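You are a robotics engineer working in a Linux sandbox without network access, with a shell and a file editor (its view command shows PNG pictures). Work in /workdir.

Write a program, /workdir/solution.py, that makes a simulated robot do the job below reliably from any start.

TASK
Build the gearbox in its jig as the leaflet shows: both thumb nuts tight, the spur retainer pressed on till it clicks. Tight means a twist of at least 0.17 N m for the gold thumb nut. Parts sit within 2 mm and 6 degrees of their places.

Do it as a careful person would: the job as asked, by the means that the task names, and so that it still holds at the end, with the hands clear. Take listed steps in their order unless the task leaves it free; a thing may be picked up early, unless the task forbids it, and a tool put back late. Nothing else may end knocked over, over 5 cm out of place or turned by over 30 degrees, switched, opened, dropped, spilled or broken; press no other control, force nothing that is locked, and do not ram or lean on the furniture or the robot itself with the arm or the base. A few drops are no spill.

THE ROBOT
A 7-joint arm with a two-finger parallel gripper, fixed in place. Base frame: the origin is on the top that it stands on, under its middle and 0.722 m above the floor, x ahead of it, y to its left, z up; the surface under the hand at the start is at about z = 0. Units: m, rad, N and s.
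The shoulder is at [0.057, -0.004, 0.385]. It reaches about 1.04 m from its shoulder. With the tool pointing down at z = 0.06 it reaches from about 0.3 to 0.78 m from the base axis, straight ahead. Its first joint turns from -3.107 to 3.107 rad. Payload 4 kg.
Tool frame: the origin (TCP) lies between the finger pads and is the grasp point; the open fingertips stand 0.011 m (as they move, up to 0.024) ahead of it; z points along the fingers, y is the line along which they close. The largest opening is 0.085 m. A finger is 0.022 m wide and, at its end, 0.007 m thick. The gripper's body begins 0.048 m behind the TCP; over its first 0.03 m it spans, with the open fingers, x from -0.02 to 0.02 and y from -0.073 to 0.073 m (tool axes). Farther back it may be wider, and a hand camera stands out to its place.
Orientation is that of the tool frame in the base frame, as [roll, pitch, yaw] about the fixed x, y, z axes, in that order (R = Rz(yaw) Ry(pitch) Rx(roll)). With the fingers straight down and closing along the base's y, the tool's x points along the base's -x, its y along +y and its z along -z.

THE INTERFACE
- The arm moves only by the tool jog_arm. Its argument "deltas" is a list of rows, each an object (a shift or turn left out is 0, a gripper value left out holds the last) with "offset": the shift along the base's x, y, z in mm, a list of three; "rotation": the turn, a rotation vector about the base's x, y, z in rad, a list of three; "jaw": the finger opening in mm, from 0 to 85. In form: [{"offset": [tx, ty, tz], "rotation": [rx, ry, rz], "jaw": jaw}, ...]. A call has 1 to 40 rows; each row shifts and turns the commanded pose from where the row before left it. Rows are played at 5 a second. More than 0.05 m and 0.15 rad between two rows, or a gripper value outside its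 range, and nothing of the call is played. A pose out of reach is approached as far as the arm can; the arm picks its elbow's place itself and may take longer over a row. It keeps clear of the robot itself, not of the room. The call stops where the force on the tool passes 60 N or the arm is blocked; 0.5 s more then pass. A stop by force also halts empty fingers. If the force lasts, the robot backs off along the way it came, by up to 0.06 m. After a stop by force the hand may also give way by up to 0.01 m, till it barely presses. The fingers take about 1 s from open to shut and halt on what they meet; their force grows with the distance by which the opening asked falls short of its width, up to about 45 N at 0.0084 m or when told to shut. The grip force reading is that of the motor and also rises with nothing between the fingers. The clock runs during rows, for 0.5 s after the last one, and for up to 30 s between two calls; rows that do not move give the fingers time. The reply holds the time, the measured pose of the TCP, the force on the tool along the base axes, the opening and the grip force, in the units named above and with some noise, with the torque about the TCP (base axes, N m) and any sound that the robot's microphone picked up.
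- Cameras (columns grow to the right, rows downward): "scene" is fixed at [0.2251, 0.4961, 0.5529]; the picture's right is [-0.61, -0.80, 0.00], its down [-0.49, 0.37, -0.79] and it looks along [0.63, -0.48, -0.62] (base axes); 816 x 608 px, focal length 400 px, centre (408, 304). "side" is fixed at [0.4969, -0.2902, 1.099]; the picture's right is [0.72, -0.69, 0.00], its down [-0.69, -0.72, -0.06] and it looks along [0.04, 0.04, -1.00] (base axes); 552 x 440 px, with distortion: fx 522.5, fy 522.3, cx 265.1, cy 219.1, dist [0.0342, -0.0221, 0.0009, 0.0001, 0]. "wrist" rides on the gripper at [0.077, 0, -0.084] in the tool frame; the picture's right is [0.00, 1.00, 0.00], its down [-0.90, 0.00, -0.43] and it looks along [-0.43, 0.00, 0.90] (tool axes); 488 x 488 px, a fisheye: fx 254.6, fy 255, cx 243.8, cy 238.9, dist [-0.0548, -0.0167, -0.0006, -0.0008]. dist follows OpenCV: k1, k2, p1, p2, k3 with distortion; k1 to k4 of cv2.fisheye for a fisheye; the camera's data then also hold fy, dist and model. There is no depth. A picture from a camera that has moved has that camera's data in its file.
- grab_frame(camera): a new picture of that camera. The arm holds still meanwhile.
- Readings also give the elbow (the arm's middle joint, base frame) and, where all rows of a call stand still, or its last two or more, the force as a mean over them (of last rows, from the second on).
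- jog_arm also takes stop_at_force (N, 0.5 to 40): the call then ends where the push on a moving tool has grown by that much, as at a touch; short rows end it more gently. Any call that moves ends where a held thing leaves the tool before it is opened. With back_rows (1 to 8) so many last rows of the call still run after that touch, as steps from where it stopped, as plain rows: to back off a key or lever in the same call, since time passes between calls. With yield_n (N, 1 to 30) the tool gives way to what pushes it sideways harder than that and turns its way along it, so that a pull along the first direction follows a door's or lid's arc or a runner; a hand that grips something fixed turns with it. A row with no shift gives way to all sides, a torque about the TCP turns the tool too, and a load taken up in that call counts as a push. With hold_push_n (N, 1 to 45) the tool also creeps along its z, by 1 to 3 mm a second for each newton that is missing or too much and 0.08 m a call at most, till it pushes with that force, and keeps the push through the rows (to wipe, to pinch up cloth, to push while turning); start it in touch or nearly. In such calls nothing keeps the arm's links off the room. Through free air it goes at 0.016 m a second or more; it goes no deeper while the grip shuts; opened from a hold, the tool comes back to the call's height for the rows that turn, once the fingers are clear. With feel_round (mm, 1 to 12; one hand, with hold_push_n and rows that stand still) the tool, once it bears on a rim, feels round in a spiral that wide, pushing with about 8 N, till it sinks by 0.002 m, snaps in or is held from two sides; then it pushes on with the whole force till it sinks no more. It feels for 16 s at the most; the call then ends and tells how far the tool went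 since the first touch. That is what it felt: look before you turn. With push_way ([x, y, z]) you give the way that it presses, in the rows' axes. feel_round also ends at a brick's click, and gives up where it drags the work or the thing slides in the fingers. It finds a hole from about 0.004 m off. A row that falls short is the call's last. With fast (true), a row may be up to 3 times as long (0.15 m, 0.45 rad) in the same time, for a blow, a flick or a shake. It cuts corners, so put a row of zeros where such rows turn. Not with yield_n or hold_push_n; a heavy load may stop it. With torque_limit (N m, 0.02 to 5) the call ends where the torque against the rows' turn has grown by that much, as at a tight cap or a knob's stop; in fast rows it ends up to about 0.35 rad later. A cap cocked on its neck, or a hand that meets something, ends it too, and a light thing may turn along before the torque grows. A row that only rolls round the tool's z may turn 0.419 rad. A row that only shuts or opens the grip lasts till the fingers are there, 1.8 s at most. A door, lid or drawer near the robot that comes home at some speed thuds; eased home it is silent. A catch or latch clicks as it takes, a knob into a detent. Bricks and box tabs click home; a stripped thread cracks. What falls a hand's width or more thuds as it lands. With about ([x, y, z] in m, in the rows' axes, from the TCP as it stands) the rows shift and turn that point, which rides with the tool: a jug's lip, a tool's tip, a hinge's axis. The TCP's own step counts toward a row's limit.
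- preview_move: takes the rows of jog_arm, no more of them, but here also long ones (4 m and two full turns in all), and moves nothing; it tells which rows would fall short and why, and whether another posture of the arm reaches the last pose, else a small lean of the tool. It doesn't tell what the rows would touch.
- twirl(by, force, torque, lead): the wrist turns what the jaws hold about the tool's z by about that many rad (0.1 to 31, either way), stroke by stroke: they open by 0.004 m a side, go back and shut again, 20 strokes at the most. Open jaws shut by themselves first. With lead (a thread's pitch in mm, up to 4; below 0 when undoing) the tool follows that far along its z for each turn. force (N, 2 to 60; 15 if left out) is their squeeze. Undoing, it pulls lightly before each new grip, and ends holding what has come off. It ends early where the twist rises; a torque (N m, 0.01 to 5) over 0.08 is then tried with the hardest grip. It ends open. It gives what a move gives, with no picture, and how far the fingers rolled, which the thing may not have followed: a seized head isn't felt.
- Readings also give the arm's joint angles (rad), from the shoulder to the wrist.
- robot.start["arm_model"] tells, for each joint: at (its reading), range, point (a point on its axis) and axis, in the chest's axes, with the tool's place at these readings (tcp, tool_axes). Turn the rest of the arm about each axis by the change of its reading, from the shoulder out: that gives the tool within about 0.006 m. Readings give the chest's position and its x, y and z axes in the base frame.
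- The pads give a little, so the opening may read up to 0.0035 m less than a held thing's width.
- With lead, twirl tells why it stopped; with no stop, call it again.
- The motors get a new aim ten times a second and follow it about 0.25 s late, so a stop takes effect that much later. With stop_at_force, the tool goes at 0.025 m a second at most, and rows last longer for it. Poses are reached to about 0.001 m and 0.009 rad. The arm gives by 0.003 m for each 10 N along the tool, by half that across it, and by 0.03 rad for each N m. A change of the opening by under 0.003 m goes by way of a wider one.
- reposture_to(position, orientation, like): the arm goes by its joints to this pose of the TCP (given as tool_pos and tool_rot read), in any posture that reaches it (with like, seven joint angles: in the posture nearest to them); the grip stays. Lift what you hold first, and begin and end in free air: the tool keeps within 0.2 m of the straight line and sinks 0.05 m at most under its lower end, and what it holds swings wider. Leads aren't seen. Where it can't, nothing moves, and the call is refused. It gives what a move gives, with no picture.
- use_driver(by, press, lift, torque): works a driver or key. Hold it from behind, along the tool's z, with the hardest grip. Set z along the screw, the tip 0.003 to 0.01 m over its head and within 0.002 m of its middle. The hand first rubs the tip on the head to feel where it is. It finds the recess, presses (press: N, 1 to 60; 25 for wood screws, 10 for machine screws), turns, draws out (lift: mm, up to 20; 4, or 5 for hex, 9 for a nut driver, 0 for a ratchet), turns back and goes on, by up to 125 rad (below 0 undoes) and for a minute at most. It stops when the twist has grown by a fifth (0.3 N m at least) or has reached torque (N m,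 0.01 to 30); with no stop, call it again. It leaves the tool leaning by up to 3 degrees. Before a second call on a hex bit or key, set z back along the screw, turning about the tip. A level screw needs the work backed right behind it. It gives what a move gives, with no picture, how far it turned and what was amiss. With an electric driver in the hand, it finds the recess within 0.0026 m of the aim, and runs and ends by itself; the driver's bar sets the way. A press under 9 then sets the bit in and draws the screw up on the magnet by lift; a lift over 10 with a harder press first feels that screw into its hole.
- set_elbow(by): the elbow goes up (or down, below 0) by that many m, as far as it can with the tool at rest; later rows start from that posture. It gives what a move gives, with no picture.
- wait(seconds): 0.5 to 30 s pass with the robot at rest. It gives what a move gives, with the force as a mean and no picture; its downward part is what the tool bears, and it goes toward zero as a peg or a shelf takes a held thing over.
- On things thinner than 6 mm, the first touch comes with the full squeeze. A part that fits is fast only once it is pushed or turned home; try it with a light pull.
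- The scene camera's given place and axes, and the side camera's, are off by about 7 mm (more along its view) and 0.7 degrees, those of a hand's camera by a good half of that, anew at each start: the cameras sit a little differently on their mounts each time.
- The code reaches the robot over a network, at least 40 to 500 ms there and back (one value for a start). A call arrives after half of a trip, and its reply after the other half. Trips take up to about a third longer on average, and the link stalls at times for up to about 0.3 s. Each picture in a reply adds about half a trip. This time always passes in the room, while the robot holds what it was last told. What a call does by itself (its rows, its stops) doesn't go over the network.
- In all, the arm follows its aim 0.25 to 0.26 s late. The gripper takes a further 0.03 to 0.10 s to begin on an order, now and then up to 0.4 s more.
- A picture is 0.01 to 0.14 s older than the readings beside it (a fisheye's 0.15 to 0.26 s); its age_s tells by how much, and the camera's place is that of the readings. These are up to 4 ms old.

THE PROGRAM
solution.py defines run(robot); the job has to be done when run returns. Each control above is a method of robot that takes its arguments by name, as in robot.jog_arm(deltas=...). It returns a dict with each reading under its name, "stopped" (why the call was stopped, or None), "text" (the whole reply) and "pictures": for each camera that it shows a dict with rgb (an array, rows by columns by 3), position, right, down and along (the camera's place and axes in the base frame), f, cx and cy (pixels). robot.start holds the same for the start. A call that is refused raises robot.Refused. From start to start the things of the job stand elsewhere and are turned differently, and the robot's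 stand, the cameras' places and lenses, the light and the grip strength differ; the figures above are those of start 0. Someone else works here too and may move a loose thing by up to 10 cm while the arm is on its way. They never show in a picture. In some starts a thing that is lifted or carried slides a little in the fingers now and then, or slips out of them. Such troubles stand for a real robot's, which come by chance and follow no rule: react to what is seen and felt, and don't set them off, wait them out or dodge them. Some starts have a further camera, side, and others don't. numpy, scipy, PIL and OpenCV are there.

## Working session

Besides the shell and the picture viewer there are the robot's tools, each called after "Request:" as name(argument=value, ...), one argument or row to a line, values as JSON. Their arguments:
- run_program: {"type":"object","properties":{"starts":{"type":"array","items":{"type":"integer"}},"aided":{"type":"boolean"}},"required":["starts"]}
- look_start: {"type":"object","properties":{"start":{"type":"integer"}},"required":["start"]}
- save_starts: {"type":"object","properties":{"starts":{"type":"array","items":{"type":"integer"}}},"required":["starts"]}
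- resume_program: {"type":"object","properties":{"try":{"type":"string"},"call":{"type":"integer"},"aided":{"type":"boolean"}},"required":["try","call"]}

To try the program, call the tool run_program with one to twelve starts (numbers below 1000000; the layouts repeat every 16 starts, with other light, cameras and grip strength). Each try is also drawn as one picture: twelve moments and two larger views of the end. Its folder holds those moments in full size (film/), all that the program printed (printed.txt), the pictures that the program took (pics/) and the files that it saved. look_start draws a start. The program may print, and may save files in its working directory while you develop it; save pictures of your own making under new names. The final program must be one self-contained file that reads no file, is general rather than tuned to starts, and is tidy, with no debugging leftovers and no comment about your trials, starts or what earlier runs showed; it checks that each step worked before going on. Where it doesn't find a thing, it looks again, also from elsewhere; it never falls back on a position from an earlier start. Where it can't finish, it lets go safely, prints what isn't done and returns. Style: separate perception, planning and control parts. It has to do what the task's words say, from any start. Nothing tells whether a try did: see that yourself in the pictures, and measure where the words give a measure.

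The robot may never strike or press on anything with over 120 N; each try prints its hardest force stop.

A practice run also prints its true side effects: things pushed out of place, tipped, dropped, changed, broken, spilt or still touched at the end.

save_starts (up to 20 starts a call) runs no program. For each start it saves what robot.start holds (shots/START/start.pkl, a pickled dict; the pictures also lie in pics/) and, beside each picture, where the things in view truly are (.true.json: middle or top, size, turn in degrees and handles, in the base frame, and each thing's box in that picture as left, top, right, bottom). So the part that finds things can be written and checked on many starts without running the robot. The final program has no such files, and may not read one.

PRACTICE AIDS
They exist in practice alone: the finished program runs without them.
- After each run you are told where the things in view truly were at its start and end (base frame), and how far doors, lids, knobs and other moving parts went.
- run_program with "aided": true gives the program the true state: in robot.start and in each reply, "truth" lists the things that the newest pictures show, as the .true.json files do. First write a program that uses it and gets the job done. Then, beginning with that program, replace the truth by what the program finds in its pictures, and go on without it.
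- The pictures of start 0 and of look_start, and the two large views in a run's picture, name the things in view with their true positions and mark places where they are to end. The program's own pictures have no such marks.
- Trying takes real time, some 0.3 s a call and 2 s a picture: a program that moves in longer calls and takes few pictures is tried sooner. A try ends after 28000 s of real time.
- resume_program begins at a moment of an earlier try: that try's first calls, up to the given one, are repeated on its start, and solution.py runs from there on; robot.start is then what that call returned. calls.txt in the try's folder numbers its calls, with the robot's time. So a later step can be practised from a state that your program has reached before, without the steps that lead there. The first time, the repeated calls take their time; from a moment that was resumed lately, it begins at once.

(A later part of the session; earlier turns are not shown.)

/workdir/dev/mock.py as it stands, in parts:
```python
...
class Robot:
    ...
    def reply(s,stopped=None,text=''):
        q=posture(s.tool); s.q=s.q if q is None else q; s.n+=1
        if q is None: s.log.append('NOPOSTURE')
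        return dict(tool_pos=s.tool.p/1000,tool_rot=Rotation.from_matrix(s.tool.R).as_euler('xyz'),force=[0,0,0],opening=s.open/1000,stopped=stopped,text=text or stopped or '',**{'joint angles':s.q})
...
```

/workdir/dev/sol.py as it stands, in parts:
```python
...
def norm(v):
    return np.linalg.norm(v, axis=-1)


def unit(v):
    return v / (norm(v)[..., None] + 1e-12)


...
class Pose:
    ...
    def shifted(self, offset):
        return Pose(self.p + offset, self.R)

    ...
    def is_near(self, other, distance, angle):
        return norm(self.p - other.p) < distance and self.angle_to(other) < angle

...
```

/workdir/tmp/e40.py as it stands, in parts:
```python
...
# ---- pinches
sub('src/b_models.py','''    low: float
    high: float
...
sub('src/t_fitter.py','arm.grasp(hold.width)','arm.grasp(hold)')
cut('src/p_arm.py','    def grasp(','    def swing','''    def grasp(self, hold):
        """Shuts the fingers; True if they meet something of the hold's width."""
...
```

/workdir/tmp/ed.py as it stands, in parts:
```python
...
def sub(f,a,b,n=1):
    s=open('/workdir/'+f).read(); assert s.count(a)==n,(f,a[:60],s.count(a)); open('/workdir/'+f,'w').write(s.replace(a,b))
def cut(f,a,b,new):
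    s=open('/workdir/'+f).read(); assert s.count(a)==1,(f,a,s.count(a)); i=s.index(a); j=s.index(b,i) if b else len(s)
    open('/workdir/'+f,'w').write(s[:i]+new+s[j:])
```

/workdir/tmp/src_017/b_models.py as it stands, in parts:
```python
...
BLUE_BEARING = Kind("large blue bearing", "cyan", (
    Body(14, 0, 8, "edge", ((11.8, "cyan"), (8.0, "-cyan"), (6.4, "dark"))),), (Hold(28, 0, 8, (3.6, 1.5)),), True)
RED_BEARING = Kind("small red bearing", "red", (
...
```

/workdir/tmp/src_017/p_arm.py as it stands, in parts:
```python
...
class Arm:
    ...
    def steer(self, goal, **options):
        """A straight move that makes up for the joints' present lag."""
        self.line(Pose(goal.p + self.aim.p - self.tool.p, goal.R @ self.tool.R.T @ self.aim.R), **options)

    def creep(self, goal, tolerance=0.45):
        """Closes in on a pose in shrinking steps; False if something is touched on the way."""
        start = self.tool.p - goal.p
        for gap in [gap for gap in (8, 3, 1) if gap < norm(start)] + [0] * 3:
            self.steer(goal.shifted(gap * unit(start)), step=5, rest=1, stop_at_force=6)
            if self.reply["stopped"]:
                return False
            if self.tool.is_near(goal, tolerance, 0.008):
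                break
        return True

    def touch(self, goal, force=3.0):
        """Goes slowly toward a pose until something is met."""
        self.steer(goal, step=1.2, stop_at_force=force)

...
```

View /workdir/runs/017_start58/film.png

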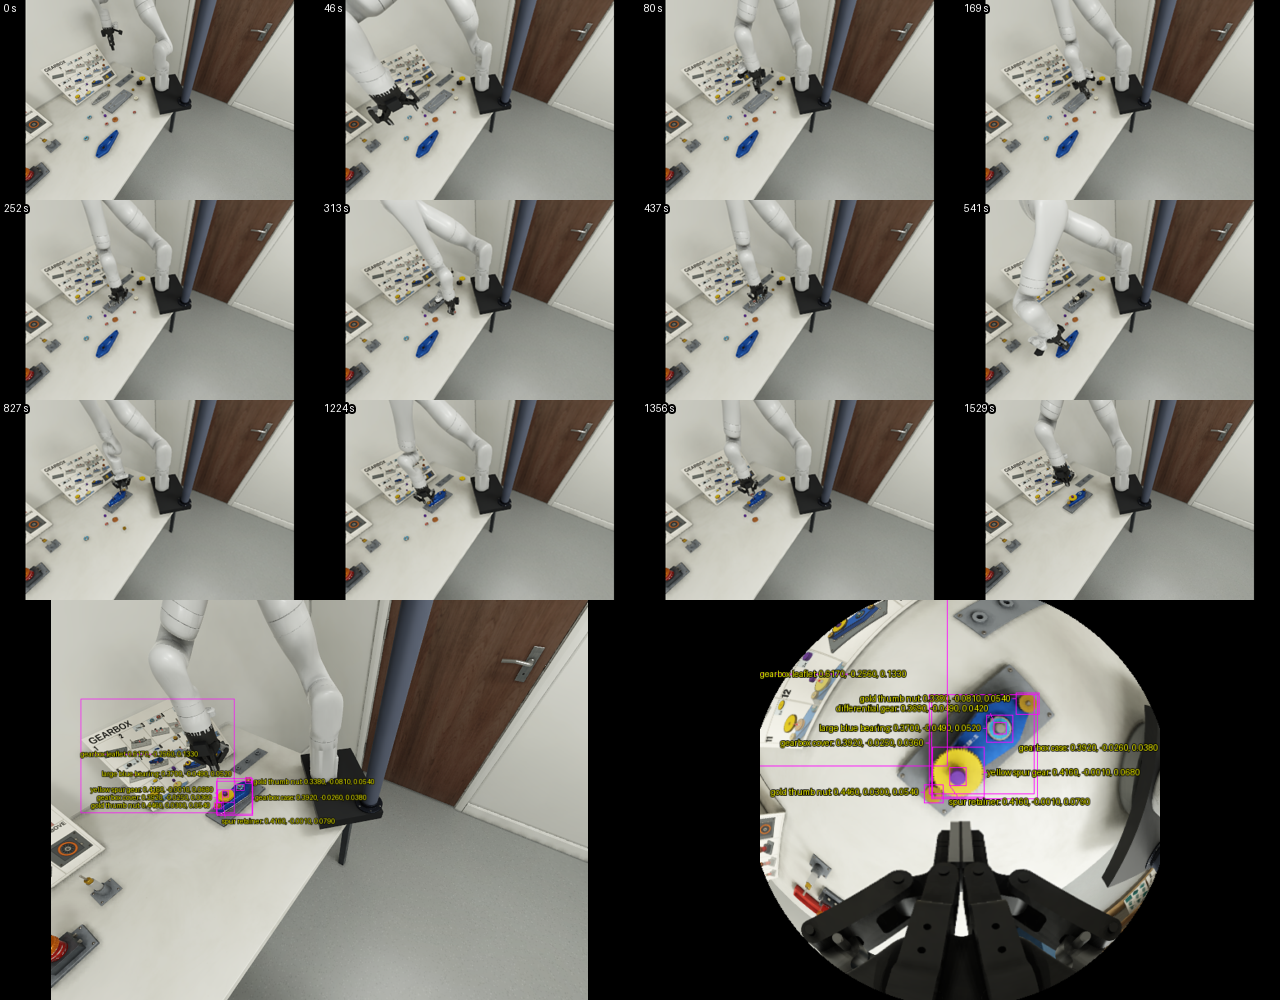

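```bash
cd /workdir && cat > tmp/e46.py <<'EOF'
from ed import *
sub('src/b_models.py','(3.6, 1.5)','(3.0, 1.5)',2)
cut('src/p_arm.py','    def creep(','    def touch(','''    def creep(self, goal, tolerance=0.45):
        """Closes in on a pose in shrinking steps; False if something is touched on the way."""
        start = self.tool.p - goal.p
        for gap in [gap for gap in (8, 3, 1) if gap < norm(start)] + [0] * 7:
            self.steer(goal.shifted(gap * unit(start)), step=5, rest=1, stop_at_force=6)
            if self.reply["stopped"]:
                return False
            if self.tool.is_near(goal, tolerance, tolerance / 50):
                break
            tolerance += 0.12 * (gap == 0)      # the joints stick and slip, so a further step may do worse
        return True

''')
EOF
cd tmp && python3 e46.py && cd .. && dev/build.sh && timeout 300 python3 dev/mock.py 0 0 1 9 13 | cut -c1-300 && dev/build.sh dev/hook.py dev/stress.py
```

```text
1 18s 379 calls differential gear lean10/10 w12 | small red bearing lean10/10 w22 | yellow spur gear lean20/20 w53 | spur retainer lean40/40 w16 | !! The gearbox is built.
9 30s 429 calls idler pin lean10/10 w8 | idler gear lean30/30 w31 | differential gear lean10/10 w12 | top shaft lean100/21 w8 | top shaft lean40/59 w8 | gold thumb nut lean30/30 w22 | large blue bearing lean20/20 w28 | slipper plate lean20/20 w38 | yellow spur gear lean10/10 w53 | !! The gearbox is 
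13 14s 397 calls idler gear lean10/10 w31 | differential gear lean20/20 w12 | gold thumb nut lean20/20 w22 | !! The gearbox is built.
```

Request:
run_program(
  starts=[65,66,67,68,69,70,72,73,74,76,77,79],
  aided=true,
)

```text
start 65: the program ran to its end; ended at 1424 s after 670 calls; force stops 0; side effects: none; picture: runs/018_start65/film.png
truly, at the start (base frame, m): gearbox case middle [0.142, 0.614, 0.026], turned 45.0 degrees; small red bearing middle [0.221, 0.328, 0.004], turned 161.0 degrees; large blue bearing middle [0.171, 0.287, 0.004], turned -69.0 degrees; small red bearing middle [0.05, 0.271, 0.004], turned 104.0 degrees; large blue bearing middle [0.039, 0.393, 0.004], turned 73.0 degrees; idler pin middle [0.141, 0.494, 0.011], turned 146.0 degrees; top shaft middle [0.136, 0.393, 0.031], turned 98.0 degrees; differential gear middle [0.386, 0.666, 0.021], turned -54.0 degrees; idler gear middle [0.25, 0.398, 0.006], turned 52.0 degrees; gearbox cover middle [0.268, 0.242, 0.016], turned -121.0 degrees; slipper plate middle [0.421, 0.542, 0.004], turned 136.0 degrees; yellow spur gear middle [0.417, 0.74, 0.004], turned -41.0 degrees; gold thumb nut middle [0.481, 0.472, 0.006], turned -71.0 degrees; gold thumb nut middle [0.31, 0.655, 0.006], turned -98.0 degrees; spur retainer middle [-0.017, 0.254, 0.007], turned -76.0 degrees; new rotor middle [-0.127, 0.247, 0.057], turned 45.0 degrees
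truly, at the end (base frame, m): gearbox case middle [0.245, 0.521, 0.038], turned 45.0 degrees; small red bearing middle [0.221, 0.497, 0.025], turned 135.0 degrees; large blue bearing middle [0.268, 0.544, 0.052], turned -56.0 degrees; small red bearing middle [0.22, 0.498, 0.052], turned -165.0 degrees; large blue bearing middle [0.268, 0.544, 0.025], turned 76.0 degrees; idler pin middle [0.24, 0.516, 0.032], turned 144.0 degrees; top shaft middle [0.22, 0.497, 0.052], turned 103.0 degrees; differential gear middle [0.268, 0.544, 0.042], turned -90.0 degrees; idler gear middle [0.24, 0.516, 0.035], turned -1.0 degrees; gearbox cover middle [0.245, 0.521, 0.036], turned 45.0 degrees; slipper plate middle [0.22, 0.498, 0.06], turned 157.0 degrees; yellow spur gear middle [0.22, 0.498, 0.068], turned -33.0 degrees; gold thumb nut middle [0.19, 0.466, 0.054], turned -52.0 degrees; gold thumb nut middle [0.299, 0.575, 0.054], turned -127.0 degrees; spur retainer middle [0.22, 0.498, 0.079], turned -101.0 degrees; gearbox leaflet middle [0.054, 0.765, 0.133], turned 48.0 degrees
gold thumb nut: forced
small red bearing: forced
The gearbox is built.

start 66: the program ran to its end; ended at 1103 s after 584 calls; force stops 8, the hardest at 69 N; side effects: none; picture: runs/018_start66/film.png
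truly, at the start (base frame, m): gearbox case middle [0.65, -0.198, 0.026], turned -24.0 degrees; small red bearing middle [0.395, -0.243, 0.004], turned 91.0 degrees; large blue bearing middle [0.299, -0.196, 0.004], turned -94.0 degrees; small red bearing middle [0.309, -0.395, 0.004], turned -169.0 degrees; large blue bearing middle [0.424, -0.192, 0.004], turned 33.0 degrees; top shaft middle [0.634, -0.52, 0.031], turned 56.0 degrees; differential gear middle [0.801, -0.468, 0.021], turned 52.0 degrees; idler gear middle [0.623, -0.456, 0.006], turned 59.0 degrees; gearbox cover middle [0.472, -0.047, 0.016], turned 148.0 degrees; slipper plate middle [0.849, -0.533, 0.004], turned 36.0 degrees; yellow spur gear middle [0.525, -0.488, 0.004], turned 135.0 degrees; gold thumb nut middle [0.498, -0.336, 0.006], turned -115.0 degrees; gold thumb nut middle [0.725, -0.34, 0.006], turned 11.0 degrees; spur retainer middle [0.433, -0.368, 0.007], turned -147.0 degrees; new rotor middle [0.318, 0.057, 0.057], turned -45.0 degrees; gearbox leaflet middle [0.843, -0.121, 0.133], turned -44.0 degrees
truly, at the end (base frame, m): gearbox case middle [0.591, -0.315, 0.038], turned -45.0 degrees; small red bearing middle [0.512, -0.276, 0.016], turned 86.0 degrees; large blue bearing middle [0.299, -0.196, 0.004], turned -94.0 degrees; small red bearing middle [0.309, -0.395, 0.004], turned -169.0 degrees; large blue bearing middle [0.615, -0.339, 0.025], turned 73.0 degrees; top shaft middle [0.634, -0.52, 0.031], turned 56.0 degrees; differential gear middle [0.801, -0.468, 0.021], turned 52.0 degrees; idler gear middle [0.623, -0.456, 0.006], turned 59.0 degrees; gearbox cover middle [0.472, -0.047, 0.016], turned 148.0 degrees; slipper plate middle [0.849, -0.533,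 0.004], turned 36.0 degrees; yellow spur gear middle [0.525, -0.488, 0.004], turned 135.0 degrees; gold thumb nut middle [0.498, -0.336, 0.006], turned -115.0 degrees; gold thumb nut middle [0.725, -0.34, 0.006], turned 11.0 degrees; spur retainer middle [0.433, -0.368, 0.007], turned -147.0 degrees; end bell middle [0.166, 0.095, 0.09], turned -45.0 degrees; lock ring middle [0.166, 0.095, 0.077], turned -45.0 degrees
large blue bearing: the fingers did not get hold of it
small red bearing: forced
small red bearing: it was not found
small red bearing: it was not found
small red bearing: it was not found
Stopped because the small red bearing could not be built in. Not built in: small red bearing, idler pin, idler gear, differential gear, top shaft, gearbox cover, gold thumb nut, gold thumb nut, large blue bearing, small red bearing, slipper plate, yellow spur gear, spur retainer.

start 67: the program ran to its end; ended at 1745 s after 816 calls; force stops 0; side effects: none; picture: runs/018_start67/film.png
truly, at the start (base frame, m): gearbox case middle [0.079, -0.648, 0.026], turned -153.0 degrees; small red bearing middle [0.329, -0.36, 0.004], turned -104.0 degrees; large blue bearing middle [0.12, -0.362, 0.004], turned 42.0 degrees; small red bearing middle [0.339, -0.434, 0.004], turned 130.0 degrees; large blue bearing middle [0.256, -0.714, 0.004], turned -133.0 degrees; idler pin middle [0.351, -0.537, 0.011], turned -83.0 degrees; top shaft middle [0.274, -0.839, 0.031], turned -75.0 degrees; differential gear middle [0.311, -0.595, 0.021], turned -104.0 degrees; idler gear middle [0.312, -0.692, 0.006], turned 27.0 degrees; gearbox cover middle [0.26, -0.263, 0.016], turned -172.0 degrees; slipper plate middle [0.062, -0.43, 0.004], turned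 -96.0 degrees; yellow spur gear middle [0.176, -0.791, 0.004], turned -14.0 degrees; gold thumb nut middle [0.199, -0.695, 0.006], turned -108.0 degrees; gold thumb nut middle [0.156, -0.491, 0.006], turned 20.0 degrees; spur retainer middle [0.096, -0.307, 0.007], turned -95.0 degrees
truly, at the end (base frame, m): gearbox case middle [0.244, -0.541, 0.038], turned -91.0 degrees; small red bearing middle [0.244, -0.507, 0.052], turned -84.0 degrees; large blue bearing middle [0.243, -0.574, 0.052], turned 34.0 degrees; small red bearing middle [0.245, -0.507, 0.025], turned 159.0 degrees; large blue bearing middle [0.244, -0.574, 0.025], turned -131.0 degrees; idler pin middle [0.244, -0.534, 0.032], turned -91.0 degrees; top shaft middle [0.245, -0.507, 0.052], turned -69.0 degrees; differential gear middle [0.243, -0.574, 0.042], turned -91.0 degrees; idler gear middle [0.244, -0.534, 0.035], turned 104.0 degrees; gearbox cover middle [0.244, -0.541, 0.036], turned -91.0 degrees; slipper plate middle [0.244, -0.507, 0.06], turned -68.0 degrees; yellow spur gear middle [0.244, -0.507, 0.068], turned -13.0 degrees; gold thumb nut middle [0.245, -0.464, 0.054], turned -128.0 degrees; gold thumb nut middle [0.244, -0.618, 0.054], turned -17.0 degrees; spur retainer middle [0.245, -0.507, 0.079], turned -63.0 degrees; gearbox leaflet middle [0.527, -0.661, 0.133], turned -83.0 degrees
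top shaft: it slipped out of the fingers
gearbox cover: it has swung in the fingers
small red bearing: forced
yellow spur gear: the yellow spur gear is not where it was seen
yellow spur gear: forced
spur retainer: forced
The gearbox is built.

start 68: the program ran to its end; ended at 2019 s after 936 calls; force stops 0; side effects: none; picture: runs/018_start68/film.png
truly, at the start (base frame, m): gearbox case middle [0.561, 0.056, 0.026], turned -36.0 degrees; small red bearing middle [0.351, 0.067, 0.004], turned -34.0 degrees; large blue bearing middle [0.637, -0.04, 0.004], turned -27.0 degrees; small red bearing middle [0.493, -0.193, 0.004], turned 66.0 degrees; large blue bearing middle [0.365, -0.195, 0.004], turned 106.0 degrees; idler pin middle [0.85, -0.145, 0.011], turned -158.0 degrees; top shaft middle [0.427, -0.163, 0.031], turned -137.0 degrees; differential gear middle [0.65, -0.059, 0.021], turned 43.0 degrees; idler gear middle [0.705, -0.337, 0.006], turned -17.0 degrees; gearbox cover middle [0.392, 0.191, 0.016], turned 97.0 degrees; slipper plate middle [0.407, -0.011, 0.004], turned 11.0 degrees; yellow spur gear middle [0.541, -0.326, 0.004], turned 85.0 degrees; gold thumb nut middle [0.744, -0.262, 0.006], turned -178.0 degrees; gold thumb nut middle [0.674, -0.222, 0.006], turned 110.0 degrees; spur retainer middle [0.222, -0.162, 0.007], turned 120.0 degrees
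truly, at the end (base frame, m): gearbox case middle [0.52, -0.103, 0.038], turned -45.0 degrees; small red bearing middle [0.497, -0.08, 0.052], turned -24.0 degrees; large blue bearing middle [0.544, -0.127, 0.052], turned -19.0 degrees; small red bearing middle [0.496, -0.079, 0.025], turned 115.0 degrees; large blue bearing middle [0.543, -0.127, 0.025], turned 112.0 degrees; idler pin middle [0.515, -0.099, 0.032], turned 106.0 degrees; top shaft middle [0.497, -0.08, 0.052], turned -133.0 degrees; differential gear middle [0.544, -0.127, 0.042], turned -168.0 degrees; idler gear middle [0.515, -0.099, 0.035], turned -17.0 degrees; gearbox cover middle [0.52, -0.103, 0.036], turned -45.0 degrees; slipper plate middle [0.497, -0.08, 0.06], turned 13.0 degrees; yellow spur gear middle [0.497, -0.08, 0.068], turned 135.0 degrees; gold thumb nut middle [0.466, -0.049, 0.054], turned 160.0 degrees; gold thumb nut middle [0.574, -0.158, 0.054], turned 55.0 degrees; spur retainer middle [0.497, -0.08, 0.079], turned 125.0 degrees; gearbox leaflet middle [0.761, 0.104, 0.133], turned -48.0 degrees
small red bearing: forced
idler pin: forced
idler gear: forced
differential gear: forced
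large blue bearing: forced
yellow spur gear: forced
The gearbox is built.

start 69: the program ran to its end; ended at 1544 s after 728 calls; force stops 0; side effects: none; picture: runs/018_start69/film.png
truly, at the start (base frame, m): gearbox case middle [0.724, -0.12, 0.026], turned -41.0 degrees; small red bearing middle [0.342, -0.196, 0.004], turned -129.0 degrees; large blue bearing middle [0.52, 0.117, 0.004], turned -146.0 degrees; small red bearing middle [0.54, -0.258, 0.004], turned -40.0 degrees; large blue bearing middle [0.372, -0.327, 0.004], turned -112.0 degrees; idler pin middle [0.494, -0.233, 0.011], turned -106.0 degrees; top shaft middle [0.509, -0.315, 0.031], turned 123.0 degrees; differential gear middle [0.799, -0.28, 0.021], turned -72.0 degrees; idler gear middle [0.58, -0.44, 0.006], turned 119.0 degrees; gearbox cover middle [0.455, -0.01, 0.016], turned 108.0 degrees; slipper plate middle [0.789, -0.553, 0.004], turned 102.0 degrees; yellow spur gear middle [0.745, -0.424, 0.004], turned -16.0 degrees; gold thumb nut middle [0.683, -0.532, 0.006], turned -121.0 degrees; gold thumb nut middle [0.573, -0.366, 0.006], turned 90.0 degrees; spur retainer middle [0.455, -0.28, 0.007], turned 150.0 degrees
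truly, at the end (base frame, m): gearbox case middle [0.626, -0.21, 0.038], turned -45.0 degrees; small red bearing middle [0.602, -0.185, 0.052], turned -124.0 degrees; large blue bearing middle [0.65, -0.232, 0.052], turned -132.0 degrees; small red bearing middle [0.602, -0.185, 0.025], turned -2.0 degrees; large blue bearing middle [0.65, -0.233, 0.025], turned -120.0 degrees; idler pin middle [0.621, -0.205, 0.032], turned -108.0 degrees; top shaft middle [0.603, -0.185, 0.052], turned 115.0 degrees; differential gear middle [0.65, -0.233, 0.042], turned -72.0 degrees; idler gear middle [0.621, -0.205, 0.035], turned -122.0 degrees; gearbox cover middle [0.627, -0.209, 0.036], turned -45.0 degrees; slipper plate middle [0.602, -0.185, 0.06], turned 110.0 degrees; yellow spur gear middle [0.603, -0.185, 0.068], turned -12.0 degrees; gold thumb nut middle [0.572, -0.155, 0.054], turned -119.0 degrees; gold thumb nut middle [0.68, -0.264, 0.054], turned -4.0 degrees; spur retainer middle [0.603, -0.185, 0.079], turned 146.0 degrees; gearbox leaflet middle [0.889, -0.072, 0.133], turned -44.0 degrees
small red bearing: forced
idler gear: it slipped out of the fingers
gearbox cover: it slipped out of the fingers
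large blue bearing: forced
The gearbox is built.

start 70: the program ran to its end; ended at 1584 s after 849 calls; force stops 0; side effects: none; picture: runs/018_start70/film.png
truly, at the start (base frame, m): gearbox case middle [0.332, -0.467, 0.026], turned -87.0 degrees; small red bearing middle [-0.028, -0.384, 0.004], turned 115.0 degrees; large blue bearing middle [0.276, -0.274, 0.004], turned -149.0 degrees; small red bearing middle [0.266, -0.41, 0.004], turned -175.0 degrees; large blue bearing middle [-0.002, -0.315, 0.004], turned 174.0 degrees; idler pin middle [0.177, -0.843, 0.011], turned -134.0 degrees; top shaft middle [0.262, -0.521, 0.031], turned 139.0 degrees; differential gear middle [0.417, -0.764, 0.021], turned -92.0 degrees; idler gear middle [0.243, -0.782, 0.006], turned -93.0 degrees; gearbox cover middle [0.184, -0.263, 0.016], turned 109.0 degrees; slipper plate middle [0.127, -0.777, 0.004], turned 63.0 degrees; yellow spur gear middle [-0.003, -0.515, 0.004], turned 41.0 degrees; gold thumb nut middle [0.095, -0.517, 0.006], turned 61.0 degrees; gold thumb nut middle [0.179, -0.675, 0.006], turned 158.0 degrees; spur retainer middle [0.048, -0.403, 0.007], turned 156.0 degrees; gearbox leaflet middle [0.492, -0.496, 0.133], turned -90.0 degrees
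truly, at the end (base frame, m): gearbox case middle [0.195, -0.492, 0.038], turned -91.0 degrees; small red bearing middle [-0.028, -0.384, 0.004], turned 115.0 degrees; large blue bearing middle [0.195, -0.524, 0.025], turned -172.0 degrees; small red bearing middle [0.183, -0.459, 0.029], turned 116.0 degrees; large blue bearing middle [-0.002, -0.315, 0.004], turned 174.0 degrees; idler pin middle [0.195, -0.485, 0.032], turned -138.0 degrees; top shaft middle [0.247, -0.446, 0.017], turned 99.0 degrees; differential gear middle [0.195, -0.524, 0.042], turned -100.0 degrees; idler gear middle [0.195, -0.484, 0.035], turned -91.0 degrees; gearbox cover middle [0.195, -0.492, 0.056], turned -91.0 degrees; slipper plate middle [0.127, -0.777, 0.004], turned 63.0 degrees; yellow spur gear middle [-0.003, -0.515, 0.004], turned 41.0 degrees; gold thumb nut middle [0.095, -0.517, 0.006], turned 61.0 degrees; gold thumb nut middle [0.179, -0.675, 0.006], turned 158.0 degrees; spur retainer middle [0.048, -0.403, 0.007], turned 156.0 degrees; gearbox leaflet middle [0.492, -0.496, 0.133], turned -90.0 degrees
differential gear: forced
gearbox cover: forced
gearbox cover: the gearbox does not look as it should
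gearbox cover: the gearbox does not look as it should
gearbox cover: the gearbox does not look as it should
gearbox cover: the gearbox does not look as it should
gearbox cover: the gearbox does not look as it should
gearbox cover: the gearbox does not look as it should
Stopped because the gearbox cover could not be built in. Not built in: gearbox cover, gold thumb nut, gold thumb nut, large blue bearing, small red bearing, slipper plate, yellow spur gear, spur retainer.

start 72: the program ran to its end; ended at 1966 s after 964 calls; force stops 0; side effects: none; picture: runs/018_start72/film.png
truly, at the start (base frame, m): gearbox case middle [0.361, 0.323, 0.026], turned 0.0 degrees; small red bearing middle [0.406, 0.044, 0.004], turned 154.0 degrees; large blue bearing middle [0.239, 0.094, 0.004], turned 164.0 degrees; small red bearing middle [0.336, -0.027, 0.004], turned -112.0 degrees; large blue bearing middle [0.272, 0.218, 0.004], turned -109.0 degrees; top shaft middle [0.753, 0.124, 0.031], turned 57.0 degrees; differential gear middle [0.675, 0.033, 0.021], turned -62.0 degrees; idler gear middle [0.463, 0.058, 0.006], turned -72.0 degrees; gearbox cover middle [0.16, 0.318, 0.016], turned 151.0 degrees; slipper plate middle [0.774, 0.407, 0.004], turned 6.0 degrees; yellow spur gear middle [0.691, 0.2, 0.004], turned -38.0 degrees; gold thumb nut middle [0.503, 0.296, 0.006], turned -171.0 degrees; gold thumb nut middle [0.624, 0.225, 0.006], turned 72.0 degrees; spur retainer middle [0.398, 0.097, 0.007], turned -73.0 degrees
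truly, at the end (base frame, m): gearbox case middle [0.442, 0.196, 0.038], turned 0.0 degrees; small red bearing middle [0.407, 0.196, 0.025], turned 139.0 degrees; large blue bearing middle [0.474, 0.196, 0.052], turned 161.0 degrees; small red bearing middle [0.407, 0.196, 0.052], turned -100.0 degrees; large blue bearing middle [0.475, 0.196, 0.025], turned -110.0 degrees; differential gear middle [0.474, 0.196, 0.042], turned -19.0 degrees; idler gear middle [0.435, 0.196, 0.035], turned 7.0 degrees; gearbox cover middle [0.441, 0.196, 0.036], turned 0.0 degrees; slipper plate middle [0.407, 0.196, 0.06], turned 14.0 degrees; yellow spur gear middle [0.407, 0.196, 0.068], turned -39.0 degrees; gold thumb nut middle [0.518, 0.196, 0.054], turned -147.0 degrees; gold thumb nut middle [0.365, 0.195, 0.054], turned 40.0 degrees; spur retainer middle [0.407, 0.196, 0.079], turned -76.0 degrees; gearbox leaflet middle [0.478, 0.483, 0.133], turned -2.0 degrees
gearbox case: forced
idler pin: the fingers did not get hold of it
idler pin: reposture_to was refused: it found no way there; nothing moved
gold thumb nut: forced
yellow spur gear: forced
spur retainer: the spur retainer is not where it was seen
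The gearbox is built.

start 73: the program ran to its end; ended at 2402 s after 1182 calls; force stops 0; side effects: none; picture: runs/018_start73/film.png
truly, at the start (base frame, m): gearbox case middle [0.419, 0.238, 0.026], turned 112.0 degrees; small red bearing middle [0.357, 0.465, 0.004], turned -78.0 degrees; large blue bearing middle [0.163, 0.197, 0.004], turned 128.0 degrees; small red bearing middle [0.138, 0.417, 0.004], turned 151.0 degrees; large blue bearing middle [0.18, 0.324, 0.004], turned 105.0 degrees; idler pin middle [0.221, 0.181, 0.011], turned 67.0 degrees; top shaft middle [0.329, -0.019, 0.008], turned 93.0 degrees; differential gear middle [0.299, 0.087, 0.021], turned -3.0 degrees; idler gear middle [0.133, 0.13, 0.006], turned 138.0 degrees; gearbox cover middle [0.381, 0.561, 0.016], turned -27.0 degrees; slipper plate middle [0.225, 0.061, 0.004], turned 40.0 degrees; yellow spur gear middle [0.251, -0.065, 0.004], turned 16.0 degrees; gold thumb nut middle [0.354, 0.085, 0.006], turned -124.0 degrees; gold thumb nut middle [0.176, -0.028, 0.006], turned -144.0 degrees; spur retainer middle [0.192, 0.379, 0.007], turned -108.0 degrees; gearbox leaflet middle [0.609, 0.259, 0.133], turned -88.0 degrees
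truly, at the end (base frame, m): gearbox case middle [0.296, 0.258, 0.038], turned -90.0 degrees; small red bearing middle [0.295, 0.293, 0.025], turned -98.0 degrees; large blue bearing middle [0.296, 0.225, 0.052], turned 180.0 degrees; small red bearing middle [0.295, 0.293, 0.052], turned 89.0 degrees; large blue bearing middle [0.296, 0.226, 0.025], turned 120.0 degrees; top shaft middle [0.295, 0.293, 0.052], turned 119.0 degrees; differential gear middle [0.296, 0.226, 0.042], turned -30.0 degrees; idler gear middle [0.295, 0.265, 0.035], turned -174.0 degrees; gearbox cover middle [0.296, 0.259, 0.036], turned -90.0 degrees; slipper plate middle [0.295, 0.293, 0.06], turned 53.0 degrees; yellow spur gear middle [0.295, 0.293, 0.068], turned 2.0 degrees; gold thumb nut middle [0.296, 0.181, 0.054], turned -164.0 degrees; gold thumb nut middle [0.295, 0.335, 0.054], turned -10.0 degrees; spur retainer middle [0.019, 0.381, 0.007], turned -85.0 degrees; gearbox leaflet middle [0.609, 0.259, 0.133], turned -88.0 degrees; new rotor middle [0.365, 0.715, 0.057], turned -90.0 degrees
gearbox case: forced
large blue bearing: it slipped out of the fingers
large blue bearing: reposture_to was refused: it found no way there; nothing moved
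large blue bearing: reposture_to was refused: it found no way there; nothing moved
large blue bearing: reposture_to was refused: it found no way there; nothing moved
large blue bearing: reposture_to was refused: it found no way there; nothing moved
large blue bearing: reposture_to was refused: it found no way there; nothing moved
large blue bearing: reposture_to was refused: it found no way there; nothing moved
large blue bearing: reposture_to was refused: it found no way there; nothing moved
large blue bearing: reposture_to was refused: it found no way there; nothing moved
large blue bearing: reposture_to was refused: it found no way there; nothing moved
large blue bearing: reposture_to was refused: it found no way there; nothing moved
large blue bearing: reposture_to was refused: it found no way there; nothing moved
large blue bearing: reposture_to was refused: it found no way there; nothing moved
large blue bearing: reposture_to was refused: it found no way there; nothing moved
large blue bearing: reposture_to was refused: it found no way there; nothing moved
large blue bearing: reposture_to was refused: it found no way there; nothing moved
large blue bearing: it slipped out of the fingers
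large blue bearing: it slipped out of the fingers
small red bearing: it slipped out of the fingers
top shaft: forced
gold thumb nut: it slipped out of the fingers
gold thumb nut: forced
large blue bearing: forced
small red bearing: forced
slipper plate: forced
spur retainer: forced

start 74: the program ran to its end; ended at 1639 s after 720 calls; force stops 0; side effects: none; picture: runs/018_start74/film.png
truly, at the start (base frame, m): gearbox case middle [0.524, -0.088, 0.026], turned -134.0 degrees; small red bearing middle [0.469, 0.168, 0.004], turned 175.0 degrees; large blue bearing middle [0.586, 0.088, 0.004], turned -158.0 degrees; small red bearing middle [0.282, 0.113, 0.004], turned -178.0 degrees; large blue bearing middle [0.583, 0.244, 0.004], turned -121.0 degrees; idler pin middle [0.502, 0.067, 0.011], turned 163.0 degrees; top shaft middle [0.259, -0.365, 0.031], turned 48.0 degrees; differential gear middle [0.211, -0.189, 0.021], turned -41.0 degrees; idler gear middle [0.258, -0.017, 0.006], turned 56.0 degrees; gearbox cover middle [0.451, 0.308, 0.016], turned 51.0 degrees; slipper plate middle [0.415, 0.145, 0.004], turned -123.0 degrees; yellow spur gear middle [0.179, -0.255, 0.004], turned -135.0 degrees; gold thumb nut middle [0.273, -0.12, 0.006], turned -148.0 degrees; gold thumb nut middle [0.472, -0.219, 0.006], turned 39.0 degrees; spur retainer middle [0.482, 0.099, 0.007], turned -145.0 degrees; gearbox leaflet middle [0.617, -0.256, 0.133], turned -134.0 degrees
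truly, at the end (base frame, m): gearbox case middle [0.392, -0.026, 0.038], turned -135.0 degrees; small red bearing middle [0.415, -0.002, 0.052], turned -168.0 degrees; large blue bearing middle [0.369, -0.049, 0.025], turned -179.0 degrees; small red bearing middle [0.416, -0.002, 0.025], turned -164.0 degrees; large blue bearing middle [0.368, -0.049, 0.052], turned -131.0 degrees; idler pin middle [0.397, -0.021, 0.032], turned 165.0 degrees; top shaft middle [0.416, -0.002, 0.052], turned 51.0 degrees; differential gear middle [0.368, -0.049, 0.042], turned -39.0 degrees; idler gear middle [0.397, -0.021, 0.035], turned -19.0 degrees; gearbox cover middle [0.392, -0.026, 0.036], turned -135.0 degrees; slipper plate middle [0.415, -0.002, 0.06], turned -125.0 degrees; yellow spur gear middle [0.415, -0.002, 0.068], turned -140.0 degrees; gold thumb nut middle [0.446, 0.029, 0.054], turned -155.0 degrees; gold thumb nut middle [0.338, -0.081, 0.054], turned 19.0 degrees; spur retainer middle [0.416, -0.002, 0.079], turned -147.0 degrees; gearbox leaflet middle [0.617, -0.256, 0.133], turned -134.0 degrees
idler gear: the fingers did not get hold of it
small red bearing: forced
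The gearbox is built.

start 76: the program ran to its end; ended at 1793 s after 791 calls; force stops 0; side effects: none; picture: runs/018_start76/film.png
truly, at the start (base frame, m): gearbox case middle [0.324, -0.536, 0.026], turned 66.0 degrees; small red bearing middle [0.215, -0.338, 0.004], turned -32.0 degrees; large blue bearing middle [0.368, -0.304, 0.004], turned 29.0 degrees; small red bearing middle [0.293, -0.296, 0.004], turned 62.0 degrees; large blue bearing middle [0.136, -0.352, 0.004], turned -79.0 degrees; idler pin middle [0.142, -0.488, 0.011], turned 77.0 degrees; top shaft middle [0.273, -0.349, 0.031], turned -147.0 degrees; differential gear middle [0.031, -0.759, 0.021], turned -160.0 degrees; idler gear middle [0.256, -0.824, 0.006], turned -141.0 degrees; gearbox cover middle [-0.001, -0.41, 0.016], turned -79.0 degrees; slipper plate middle [0.107, -0.759, 0.004], turned -107.0 degrees; yellow spur gear middle [0.042, -0.609, 0.004], turned 39.0 degrees; gold thumb nut middle [0.131, -0.816, 0.006], turned 47.0 degrees; gold thumb nut middle [0.075, -0.463, 0.006], turned -18.0 degrees; spur retainer middle [0.234, -0.269, 0.007], turned 18.0 degrees; gearbox leaflet middle [0.511, -0.49, 0.133], turned -88.0 degrees
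truly, at the end (base frame, m): gearbox case middle [0.194, -0.54, 0.038], turned -91.0 degrees; small red bearing middle [0.194, -0.506, 0.025], turned 39.0 degrees; large blue bearing middle [0.368, -0.304, 0.004], turned 29.0 degrees; small red bearing middle [0.293, -0.296, 0.004], turned 62.0 degrees; large blue bearing middle [0.193, -0.574, 0.025], turned -47.0 degrees; idler pin middle [0.161, -0.508, 0.016], turned 36.0 degrees; top shaft middle [0.273, -0.349, 0.031], turned -147.0 degrees; differential gear middle [0.031, -0.759, 0.021], turned -160.0 degrees; idler gear middle [0.327, -0.432, 0.006], turned -142.0 degrees; gearbox cover middle [-0.001, -0.41, 0.016], turned -79.0 degrees; slipper plate middle [0.107, -0.759, 0.004], turned -107.0 degrees; yellow spur gear middle [0.042, -0.609, 0.004], turned 39.0 degrees; gold thumb nut middle [0.131, -0.816, 0.006], turned 47.0 degrees; gold thumb nut middle [0.075, -0.463, 0.006], turned -18.0 degrees; spur retainer middle [0.234, -0.269, 0.007], turned 18.0 degrees; new rotor middle [0.265, -0.085, 0.057], turned -90.0 degrees
gearbox case: it slipped out of the fingers
gearbox case: forced
small red bearing: forced
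idler pin: forced
idler pin: there is no room to take hold of it
idler pin: there is no room to take hold of it
idler pin: there is no room to take hold of it
idler pin: the fingers did not get hold of it
idler pin: there is no room to take hold of it
idler pin: there is no room to take hold of it
idler pin: the fingers did not get hold of it
idler pin: the fingers did not get hold of it
idler pin: the fingers did not get hold of it
idler pin: there is no room to take hold of it
idler pin: there is no room to take hold of it
Stopped because the idler pin could not be built in. Not built in: idler pin, idler gear, differential gear, top shaft, gearbox cover, gold thumb nut, gold thumb nut, large blue bearing, small red bearing, slipper plate, yellow spur gear, spur retainer.

start 77: the program ran to its end; ended at 1712 s after 713 calls; force stops 0; side effects: none; picture: runs/018_start77/film.png
truly, at the start (base frame, m): gearbox case middle [0.422, 0.292, 0.026], turned -77.0 degrees; small red bearing middle [0.172, 0.315, 0.004], turned 55.0 degrees; large blue bearing middle [0.37, 0.493, 0.004], turned -168.0 degrees; small red bearing middle [0.186, 0.544, 0.004], turned -40.0 degrees; large blue bearing middle [0.22, 0.333, 0.004], turned 84.0 degrees; idler pin middle [0.305, 0.102, 0.011], turned -14.0 degrees; top shaft middle [0.197, 0.22, 0.031], turned 76.0 degrees; differential gear middle [0.211, 0.046, 0.021], turned 62.0 degrees; idler gear middle [0.254, -0.052, 0.006], turned -16.0 degrees; gearbox cover middle [0.446, 0.489, 0.016], turned 88.0 degrees; slipper plate middle [0.1, 0.295, 0.004], turned 72.0 degrees; yellow spur gear middle [0.328, 0.025, 0.004], turned 170.0 degrees; gold thumb nut middle [0.4, -0.075, 0.006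], turned -32.0 degrees; gold thumb nut middle [0.197, -0.076, 0.006], turned -40.0 degrees; spur retainer middle [0.388, 0.618, 0.007], turned 112.0 degrees; new rotor middle [0.365, 0.715, 0.057], turned -90.0 degrees
truly, at the end (base frame, m): gearbox case middle [0.295, 0.258, 0.038], turned -91.0 degrees; small red bearing middle [0.296, 0.292, 0.025], turned 88.0 degrees; large blue bearing middle [0.295, 0.225, 0.052], turned 166.0 degrees; small red bearing middle [0.296, 0.292, 0.052], turned -32.0 degrees; large blue bearing middle [0.295, 0.225, 0.025], turned 114.0 degrees; top shaft middle [0.296, 0.292, 0.052], turned 79.0 degrees; differential gear middle [0.295, 0.225, 0.042], turned 29.0 degrees; idler gear middle [0.295, 0.265, 0.035], turned 67.0 degrees; gearbox cover middle [0.295, 0.259, 0.036], turned -91.0 degrees; slipper plate middle [0.295, 0.292, 0.06], turned 56.0 degrees; yellow spur gear middle [0.295, 0.292, 0.068], turned -169.0 degrees; gold thumb nut middle [0.296, 0.335, 0.054], turned -41.0 degrees; gold thumb nut middle [0.294, 0.181, 0.054], turned -38.0 degrees; spur retainer middle [0.296, 0.292, 0.079], turned 111.0 degrees; gearbox leaflet middle [0.603, 0.261, 0.133], turned -89.0 degrees
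gearbox cover: forced
slipper plate: it slipped out of the fingers
yellow spur gear: forced
The gearbox is built.

start 79: the program ran to its end; ended at 1794 s after 741 calls; force stops 0; side effects: none; picture: runs/018_start79/film.png
truly, at the start (base frame, m): gearbox case middle [0.587, -0.019, 0.026], turned -49.0 degrees; small red bearing middle [0.529, -0.288, 0.004], turned 146.0 degrees; large blue bearing middle [0.303, -0.021, 0.004], turned -91.0 degrees; small red bearing middle [0.731, -0.061, 0.004], turned 88.0 degrees; large blue bearing middle [0.379, 0.01, 0.004], turned 52.0 degrees; top shaft middle [0.413, -0.272, 0.031], turned -133.0 degrees; differential gear middle [0.67, -0.218, 0.021], turned 155.0 degrees; idler gear middle [0.785, -0.341, 0.006], turned -115.0 degrees; gearbox cover middle [0.238, -0.171, 0.016], turned 105.0 degrees; slipper plate middle [0.456, -0.001, 0.004], turned 38.0 degrees; yellow spur gear middle [0.476, -0.243, 0.004], turned 19.0 degrees; gold thumb nut middle [0.717, -0.444, 0.006], turned -144.0 degrees; gold thumb nut middle [0.644, -0.382, 0.006], turned -34.0 degrees; spur retainer middle [0.377, -0.092, 0.007], turned 135.0 degrees
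truly, at the end (base frame, m): gearbox case middle [0.556, -0.14, 0.038], turned -45.0 degrees; small red bearing middle [0.532, -0.116, 0.025], turned -179.0 degrees; large blue bearing middle [0.303, -0.021, 0.004], turned -91.0 degrees; small red bearing middle [0.731, -0.061, 0.004], turned 88.0 degrees; large blue bearing middle [0.578, -0.163, 0.025], turned 44.0 degrees; top shaft middle [0.413, -0.272, 0.031], turned -133.0 degrees; differential gear middle [0.544, -0.342, 0.021], turned -174.0 degrees; idler gear middle [0.785, -0.341, 0.006], turned -115.0 degrees; gearbox cover middle [0.238, -0.171, 0.016], turned 105.0 degrees; slipper plate middle [0.456, -0.001, 0.004], turned 38.0 degrees; yellow spur gear middle [0.504, -0.337, 0.004], turned 20.0 degrees; gold thumb nut middle [0.717, -0.444, 0.006], turned -144.0 degrees; gold thumb nut middle [0.644, -0.382, 0.006], turned -34.0 degrees; spur retainer middle [0.377, -0.092, 0.007], turned 135.0 degrees; gearbox leaflet middle [0.84, 0.026, 0.133], turned -46.0 degrees
small red bearing: forced
idler pin: forced
idler pin: the hand met something on the way
idler pin: the fingers did not get hold of it
idler pin: the fingers did not get hold of it
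idler pin: there is no room to take hold of it
idler pin: the fingers did not get hold of it
idler pin: the fingers did not get hold of it
idler pin: the fingers did not get hold of it
idler pin: there is no room to take hold of it
idler pin: the fingers did not get hold of it
idler pin: the fingers did not get hold of it
idler pin: the fingers did not get hold of it
Stopped because the idler pin could not be built in. Not built in: idler pin, idler gear, differential gear, top shaft, gearbox cover, gold thumb nut, gold thumb nut, large blue bearing, small red bearing, slipper plate, yellow spur gear, spur retainer.
```

```bash
cd /workdir; awk '/===== 1 /,0' runs/018_start66/log.txt | cut -c1-215 | head -70
```

```text
 208.4 ===== 1 large blue bearing call 117 cpu 101
 208.4  plan  direct True w 28 lean 0 tip 3.0 q [-0.5  0.9  0.   2.  -0.   0.3  1. ]
 215.4   refit #33 confirm True large blue bearing s0.70 at [ 424.2 -191.5    4. ] tilt 0 ERR [0.2 0.5 0. ] ttilt 0
 225.7   grasp False 28 False 0.0 21.8 F [ 0. -0. -0.]
 228.5 !! large blue bearing: the fingers did not get hold of it
 242.6  inspect #35 large blue bearing False guess [ 424.2 -191.5    4. ] 0.00 | large blue bearing s0.01 at [ 435.1 -202.6    4. ] tilt 0 ERR [-61.9 -75.6  -0. ] ttilt 0
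 262.2  inspect #39 large blue bearing True guess [ 496.8 -127.1    4. ] 0.55 | large blue bearing s0.62 at [ 496.9 -127.3    4. ] tilt 0 ERR [-0.1 -0.3  0. ] ttilt 0
 262.2  plan  direct True w 28 lean 0 tip 3.0 q [-0.3  0.9  0.   1.8 -0.   0.4 -2.1]
 266.1   refit #40 confirm True large blue bearing s0.66 at [ 496.9 -127.3    4. ] tilt 0 ERR [-0.1 -0.3  0. ] ttilt 0
 273.4   grasp True 28 False 27.1 27.1 F [0.3 0.  0.1]
 287.1   touch [ 0.  -1.5  4. ] F [0.1 0.2 1. ]
 295.7   gearbox #42 True 2 s0.53 play [ 0.3 -0. ]  ERR [ 0.2 -0.7 -0.5] ttilt 0 dyaw 0.1
 295.7   refit #42 check_seated True large blue bearing s0.67 at [ 614.6 -339.2   25. ] tilt 0 ERR [-0.4 -0.2  0. ] ttilt 0
 295.7 ===== 2 small red bearing call 171 cpu 113
 295.7  plan  direct True w 22 lean 0 tip 3.0 q [-0.6  0.9  0.   2.  -0.   0.3 -1.4]
 304.1   refit #43 confirm True small red bearing s0.68 at [ 395.3 -242.8    4. ] tilt 0 ERR [0.3 0.2 0. ] ttilt 0
 313.8   grasp True 22 False 22.0 26.6 F [0.1 0.1 1.4]
 316.0   SLID jog_arm t 318.3 [ 3.6 22.7 32.8] tilt 0 open 33.6
 318.3 !! FORCED DROP small red bearing at [-63.4 -17.2  32.8]
 318.3 !! small red bearing: forced
 328.7  inspect #45 small red bearing False guess [ 464.7 -262.7    4. ] 0.00 | small red bearing s0.04 at [ 475.1 -262.1    4. ] tilt 0 ERR [-36.9  13.9 -12. ] ttilt 0
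 361.5  inspect #49 small red bearing False guess [ 395.6 -242.3    4. ] 0.43 | small red bearing s0.01 at [ 406.2 -253.8    4. ] tilt 0 ERR [-105.8   22.2  -12. ] ttilt 0
 367.8  inspect #51 small red bearing False guess [ 425.3 -192.1    4. ] 0.19 | small red bearing s0.01 at [ 435.7 -198.8    4. ] tilt 0 ERR [-76.3  77.2 -12. ] ttilt 0
 373.8  inspect #53 small red bearing False guess [ 411.2 -246.3   11. ] 0.17 | small red bearing s0.01 at [ 421.5 -255.4   11. ] tilt 90 ERR [-90.5  20.6  -5. ] ttilt 0
 466.9  inspect #71 small red bearing False guess [  41.7 -325.2    4. ] 0.10 | small red bearing s0.09 at [  40.7 -337.    11. ] tilt 90 ERR [-268.3   58.     7. ] ttilt 0
 561.5  inspect #89 small red bearing False guess [147.9 107.6  10.7] 0.08 | small red bearing s0.12 at [142.6  94.2  11. ] tilt 90 ERR [-166.4  489.2    7. ] ttilt 0
 589.7   >> reposture_to stopped: the force on the tool passed its limit at 60 N (the readings are from after the stop) F [-0.8, 0.0, 0.2]
 592.4   >> reposture_to stopped: the force on the tool passed its limit at 69 N (the readings are from after the stop) F [-1.5, -0.8, 2.4]
 595.1   >> reposture_to stopped: the force on the tool passed its limit at 60 N (the readings are from after the stop) F [-1.3, -0.3, -2.0]
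 598.8   >> reposture_to stopped: the force on the tool passed its limit at 63 N (the readings are from after the stop) F [-1.4, 0.3, 3.1]
 602.3   >> reposture_to stopped: the force on the tool passed its limit at 60 N (the readings are from after the stop) F [0.5, -0.3, 0.2]
 645.6  inspect #99 small red bearing False guess [ 42.5 211.3   4. ] 0.15 | small red bearing s0.12 at [ 31.  217.1  11. ] tilt 90 ERR [-278.   612.1    7. ] ttilt 0
 654.7   >> reposture_to stopped: the arm was blocked (hand on something outside) F [-0.2, -0.4, 2.6]
 658.3   >> reposture_to stopped: the force on the tool passed its limit at 65 N (the readings are from after the stop) F [0.4, -2.4, -4.0]
 661.3   >> reposture_to stopped: the force on the tool passed its limit at 60 N (the readings are from after the stop) F [-0.3, 0.1, -0.7]
 664.1   >> reposture_to stopped: the force on the tool passed its limit at 60 N (the readings are from after the stop) F [0.3, -0.1, -0.2]
 675.2  inspect #103 small red bearing False guess [356.  456.6   4. ] 0.14 | small red bearing s0.12 at [ 31.  217.1  11. ] tilt 90 ERR [-278.   612.1    7. ] ttilt 0
 675.2  inspect #103 small red bearing False guess [229.4  87.7   4. ] 0.13 | small red bearing s0.12 at [ 31.  217.1  11. ] tilt 90 ERR [-278.   612.1    7. ] ttilt 0
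 675.2 !! small red bearing: it was not found
 675.2  inspect #103 small red bearing False guess [108.9 118.8  10.4] 0.15 | small red bearing s0.12 at [ 31.  217.1  11. ] tilt 90 ERR [-278.   612.1    7. ] ttilt 0
 675.2  inspect #103 small red bearing False guess [ 93.6 123.2   4. ] 0.11 | small red bearing s0.12 at [ 31.  217.1  11. ] tilt 90 ERR [-278.   612.1    7. ] ttilt 0
 675.2  inspect #103 small red bearing False guess [224.4  90.   11. ] 0.11 | small red bearing s0.12 at [ 31.  217.1  11. ] tilt 90 ERR [-278.   612.1    7. ] ttilt 0
 675.2  inspect #103 small red bearing False guess [156.4 216.6   4. ] 0.09 | small red bearing s0.12 at [ 31.  217.1  11. ] tilt 90 ERR [-278.   612.1    7. ] ttilt 0
 744.1  inspect #108 small red bearing False guess [ 42.7 210.6   4. ] 0.15 | small red bearing s0.13 at [ 27.4 218.9  11. ] tilt 90 ERR [-281.6  613.9    7. ] ttilt 0
 772.9  inspect #111 small red bearing False guess [111.5 290.3   4. ] 0.13 | small red bearing s0.13 at [126.2 308.2  11. ] tilt 90 ERR [-385.8  584.2   -5. ] ttilt 0
 804.4  inspect #117 small red bearing False guess [153.6 618.    4. ] 0.10 | small red bearing s0.12 at [163.1 633.2  11. ] tilt 90 ERR [-348.9  909.2   -5. ] ttilt 0
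 804.4 !! small red bearing: it was not found
 804.4  inspect #117 small red bearing False guess [108.9 118.8  10.4] 0.15 | small red bearing s0.12 at [163.1 633.2  11. ] tilt 90 ERR [-348.9  909.2   -5. ] ttilt 0
 804.4  inspect #117 small red bearing False guess [ 93.6 123.2   4. ] 0.11 | small red bearing s0.12 at [163.1 633.2  11. ] tilt 90 ERR [-348.9  909.2   -5. ] ttilt 0
 804.4  inspect #117 small red bearing False guess [224.4  90.   11. ] 0.11 | small red bearing s0.12 at [163.1 633.2  11. ] tilt 90 ERR [-348.9  909.2   -5. ] ttilt 0
 917.9  inspect #132 small red bearing False guess [225.3  75.5  11. ] 0.10 | small red bearing s0.20 at [221.7  84.3   4. ] tilt 0 ERR [-290.3  360.3  -12. ] ttilt 0
1025.6   REFUSED reposture_to [-0.10940403534311537, 0.494441874738008, 0.30893316411882416] it found no way there; nothing moved
1025.6   REFUSED reposture_to [-0.09655719207724281, 0.47041458959020455, 0.30893316411882416] it found no way there; nothing moved
1025.6   REFUSED reposture_to [-0.13313135681802635, 0.4889062067652938, 0.326] it found no way there; nothing moved
1025.6   REFUSED reposture_to [-0.11433782125191866, 0.45375689976146266, 0.326] it found no way there; nothing moved
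1025.6   REFUSED reposture_to [-0.07341785687665842, 0.4560297719011705, 0.30893316411882416] it found no way there; nothing moved
1054.6  inspect #154 small red bearing False guess [ 18.9 215.    4. ] 0.20 | small red bearing s0.13 at [ 28.4 216.4  11. ] tilt 90 ERR [-280.6  611.4    7. ] ttilt 0
1081.4  inspect #157 small red bearing False guess [321.6  95.8   4. ] 0.10 | small red bearing s0.23 at [329.6  86.9  11. ] tilt 90 ERR [-182.4  362.9   -5. ] ttilt 0
1099.6  inspect #160 small red bearing False guess [143.2  68.2   4. ] 0.10 | small red bearing s0.25 at [169.6  70.7   4. ] tilt 0 ERR [-139.4  465.7   -0. ] ttilt 0
1099.6 !! small red bearing: it was not found
1099.6 !! Stopped because the small red bearing could not be built in. Not built in: small red bearing, idler pin, idler gear, differential gear, top shaft, gearbox cover, gold thumb nut, gold thumb nut, large blue 
1102.7 end cpu 358
```

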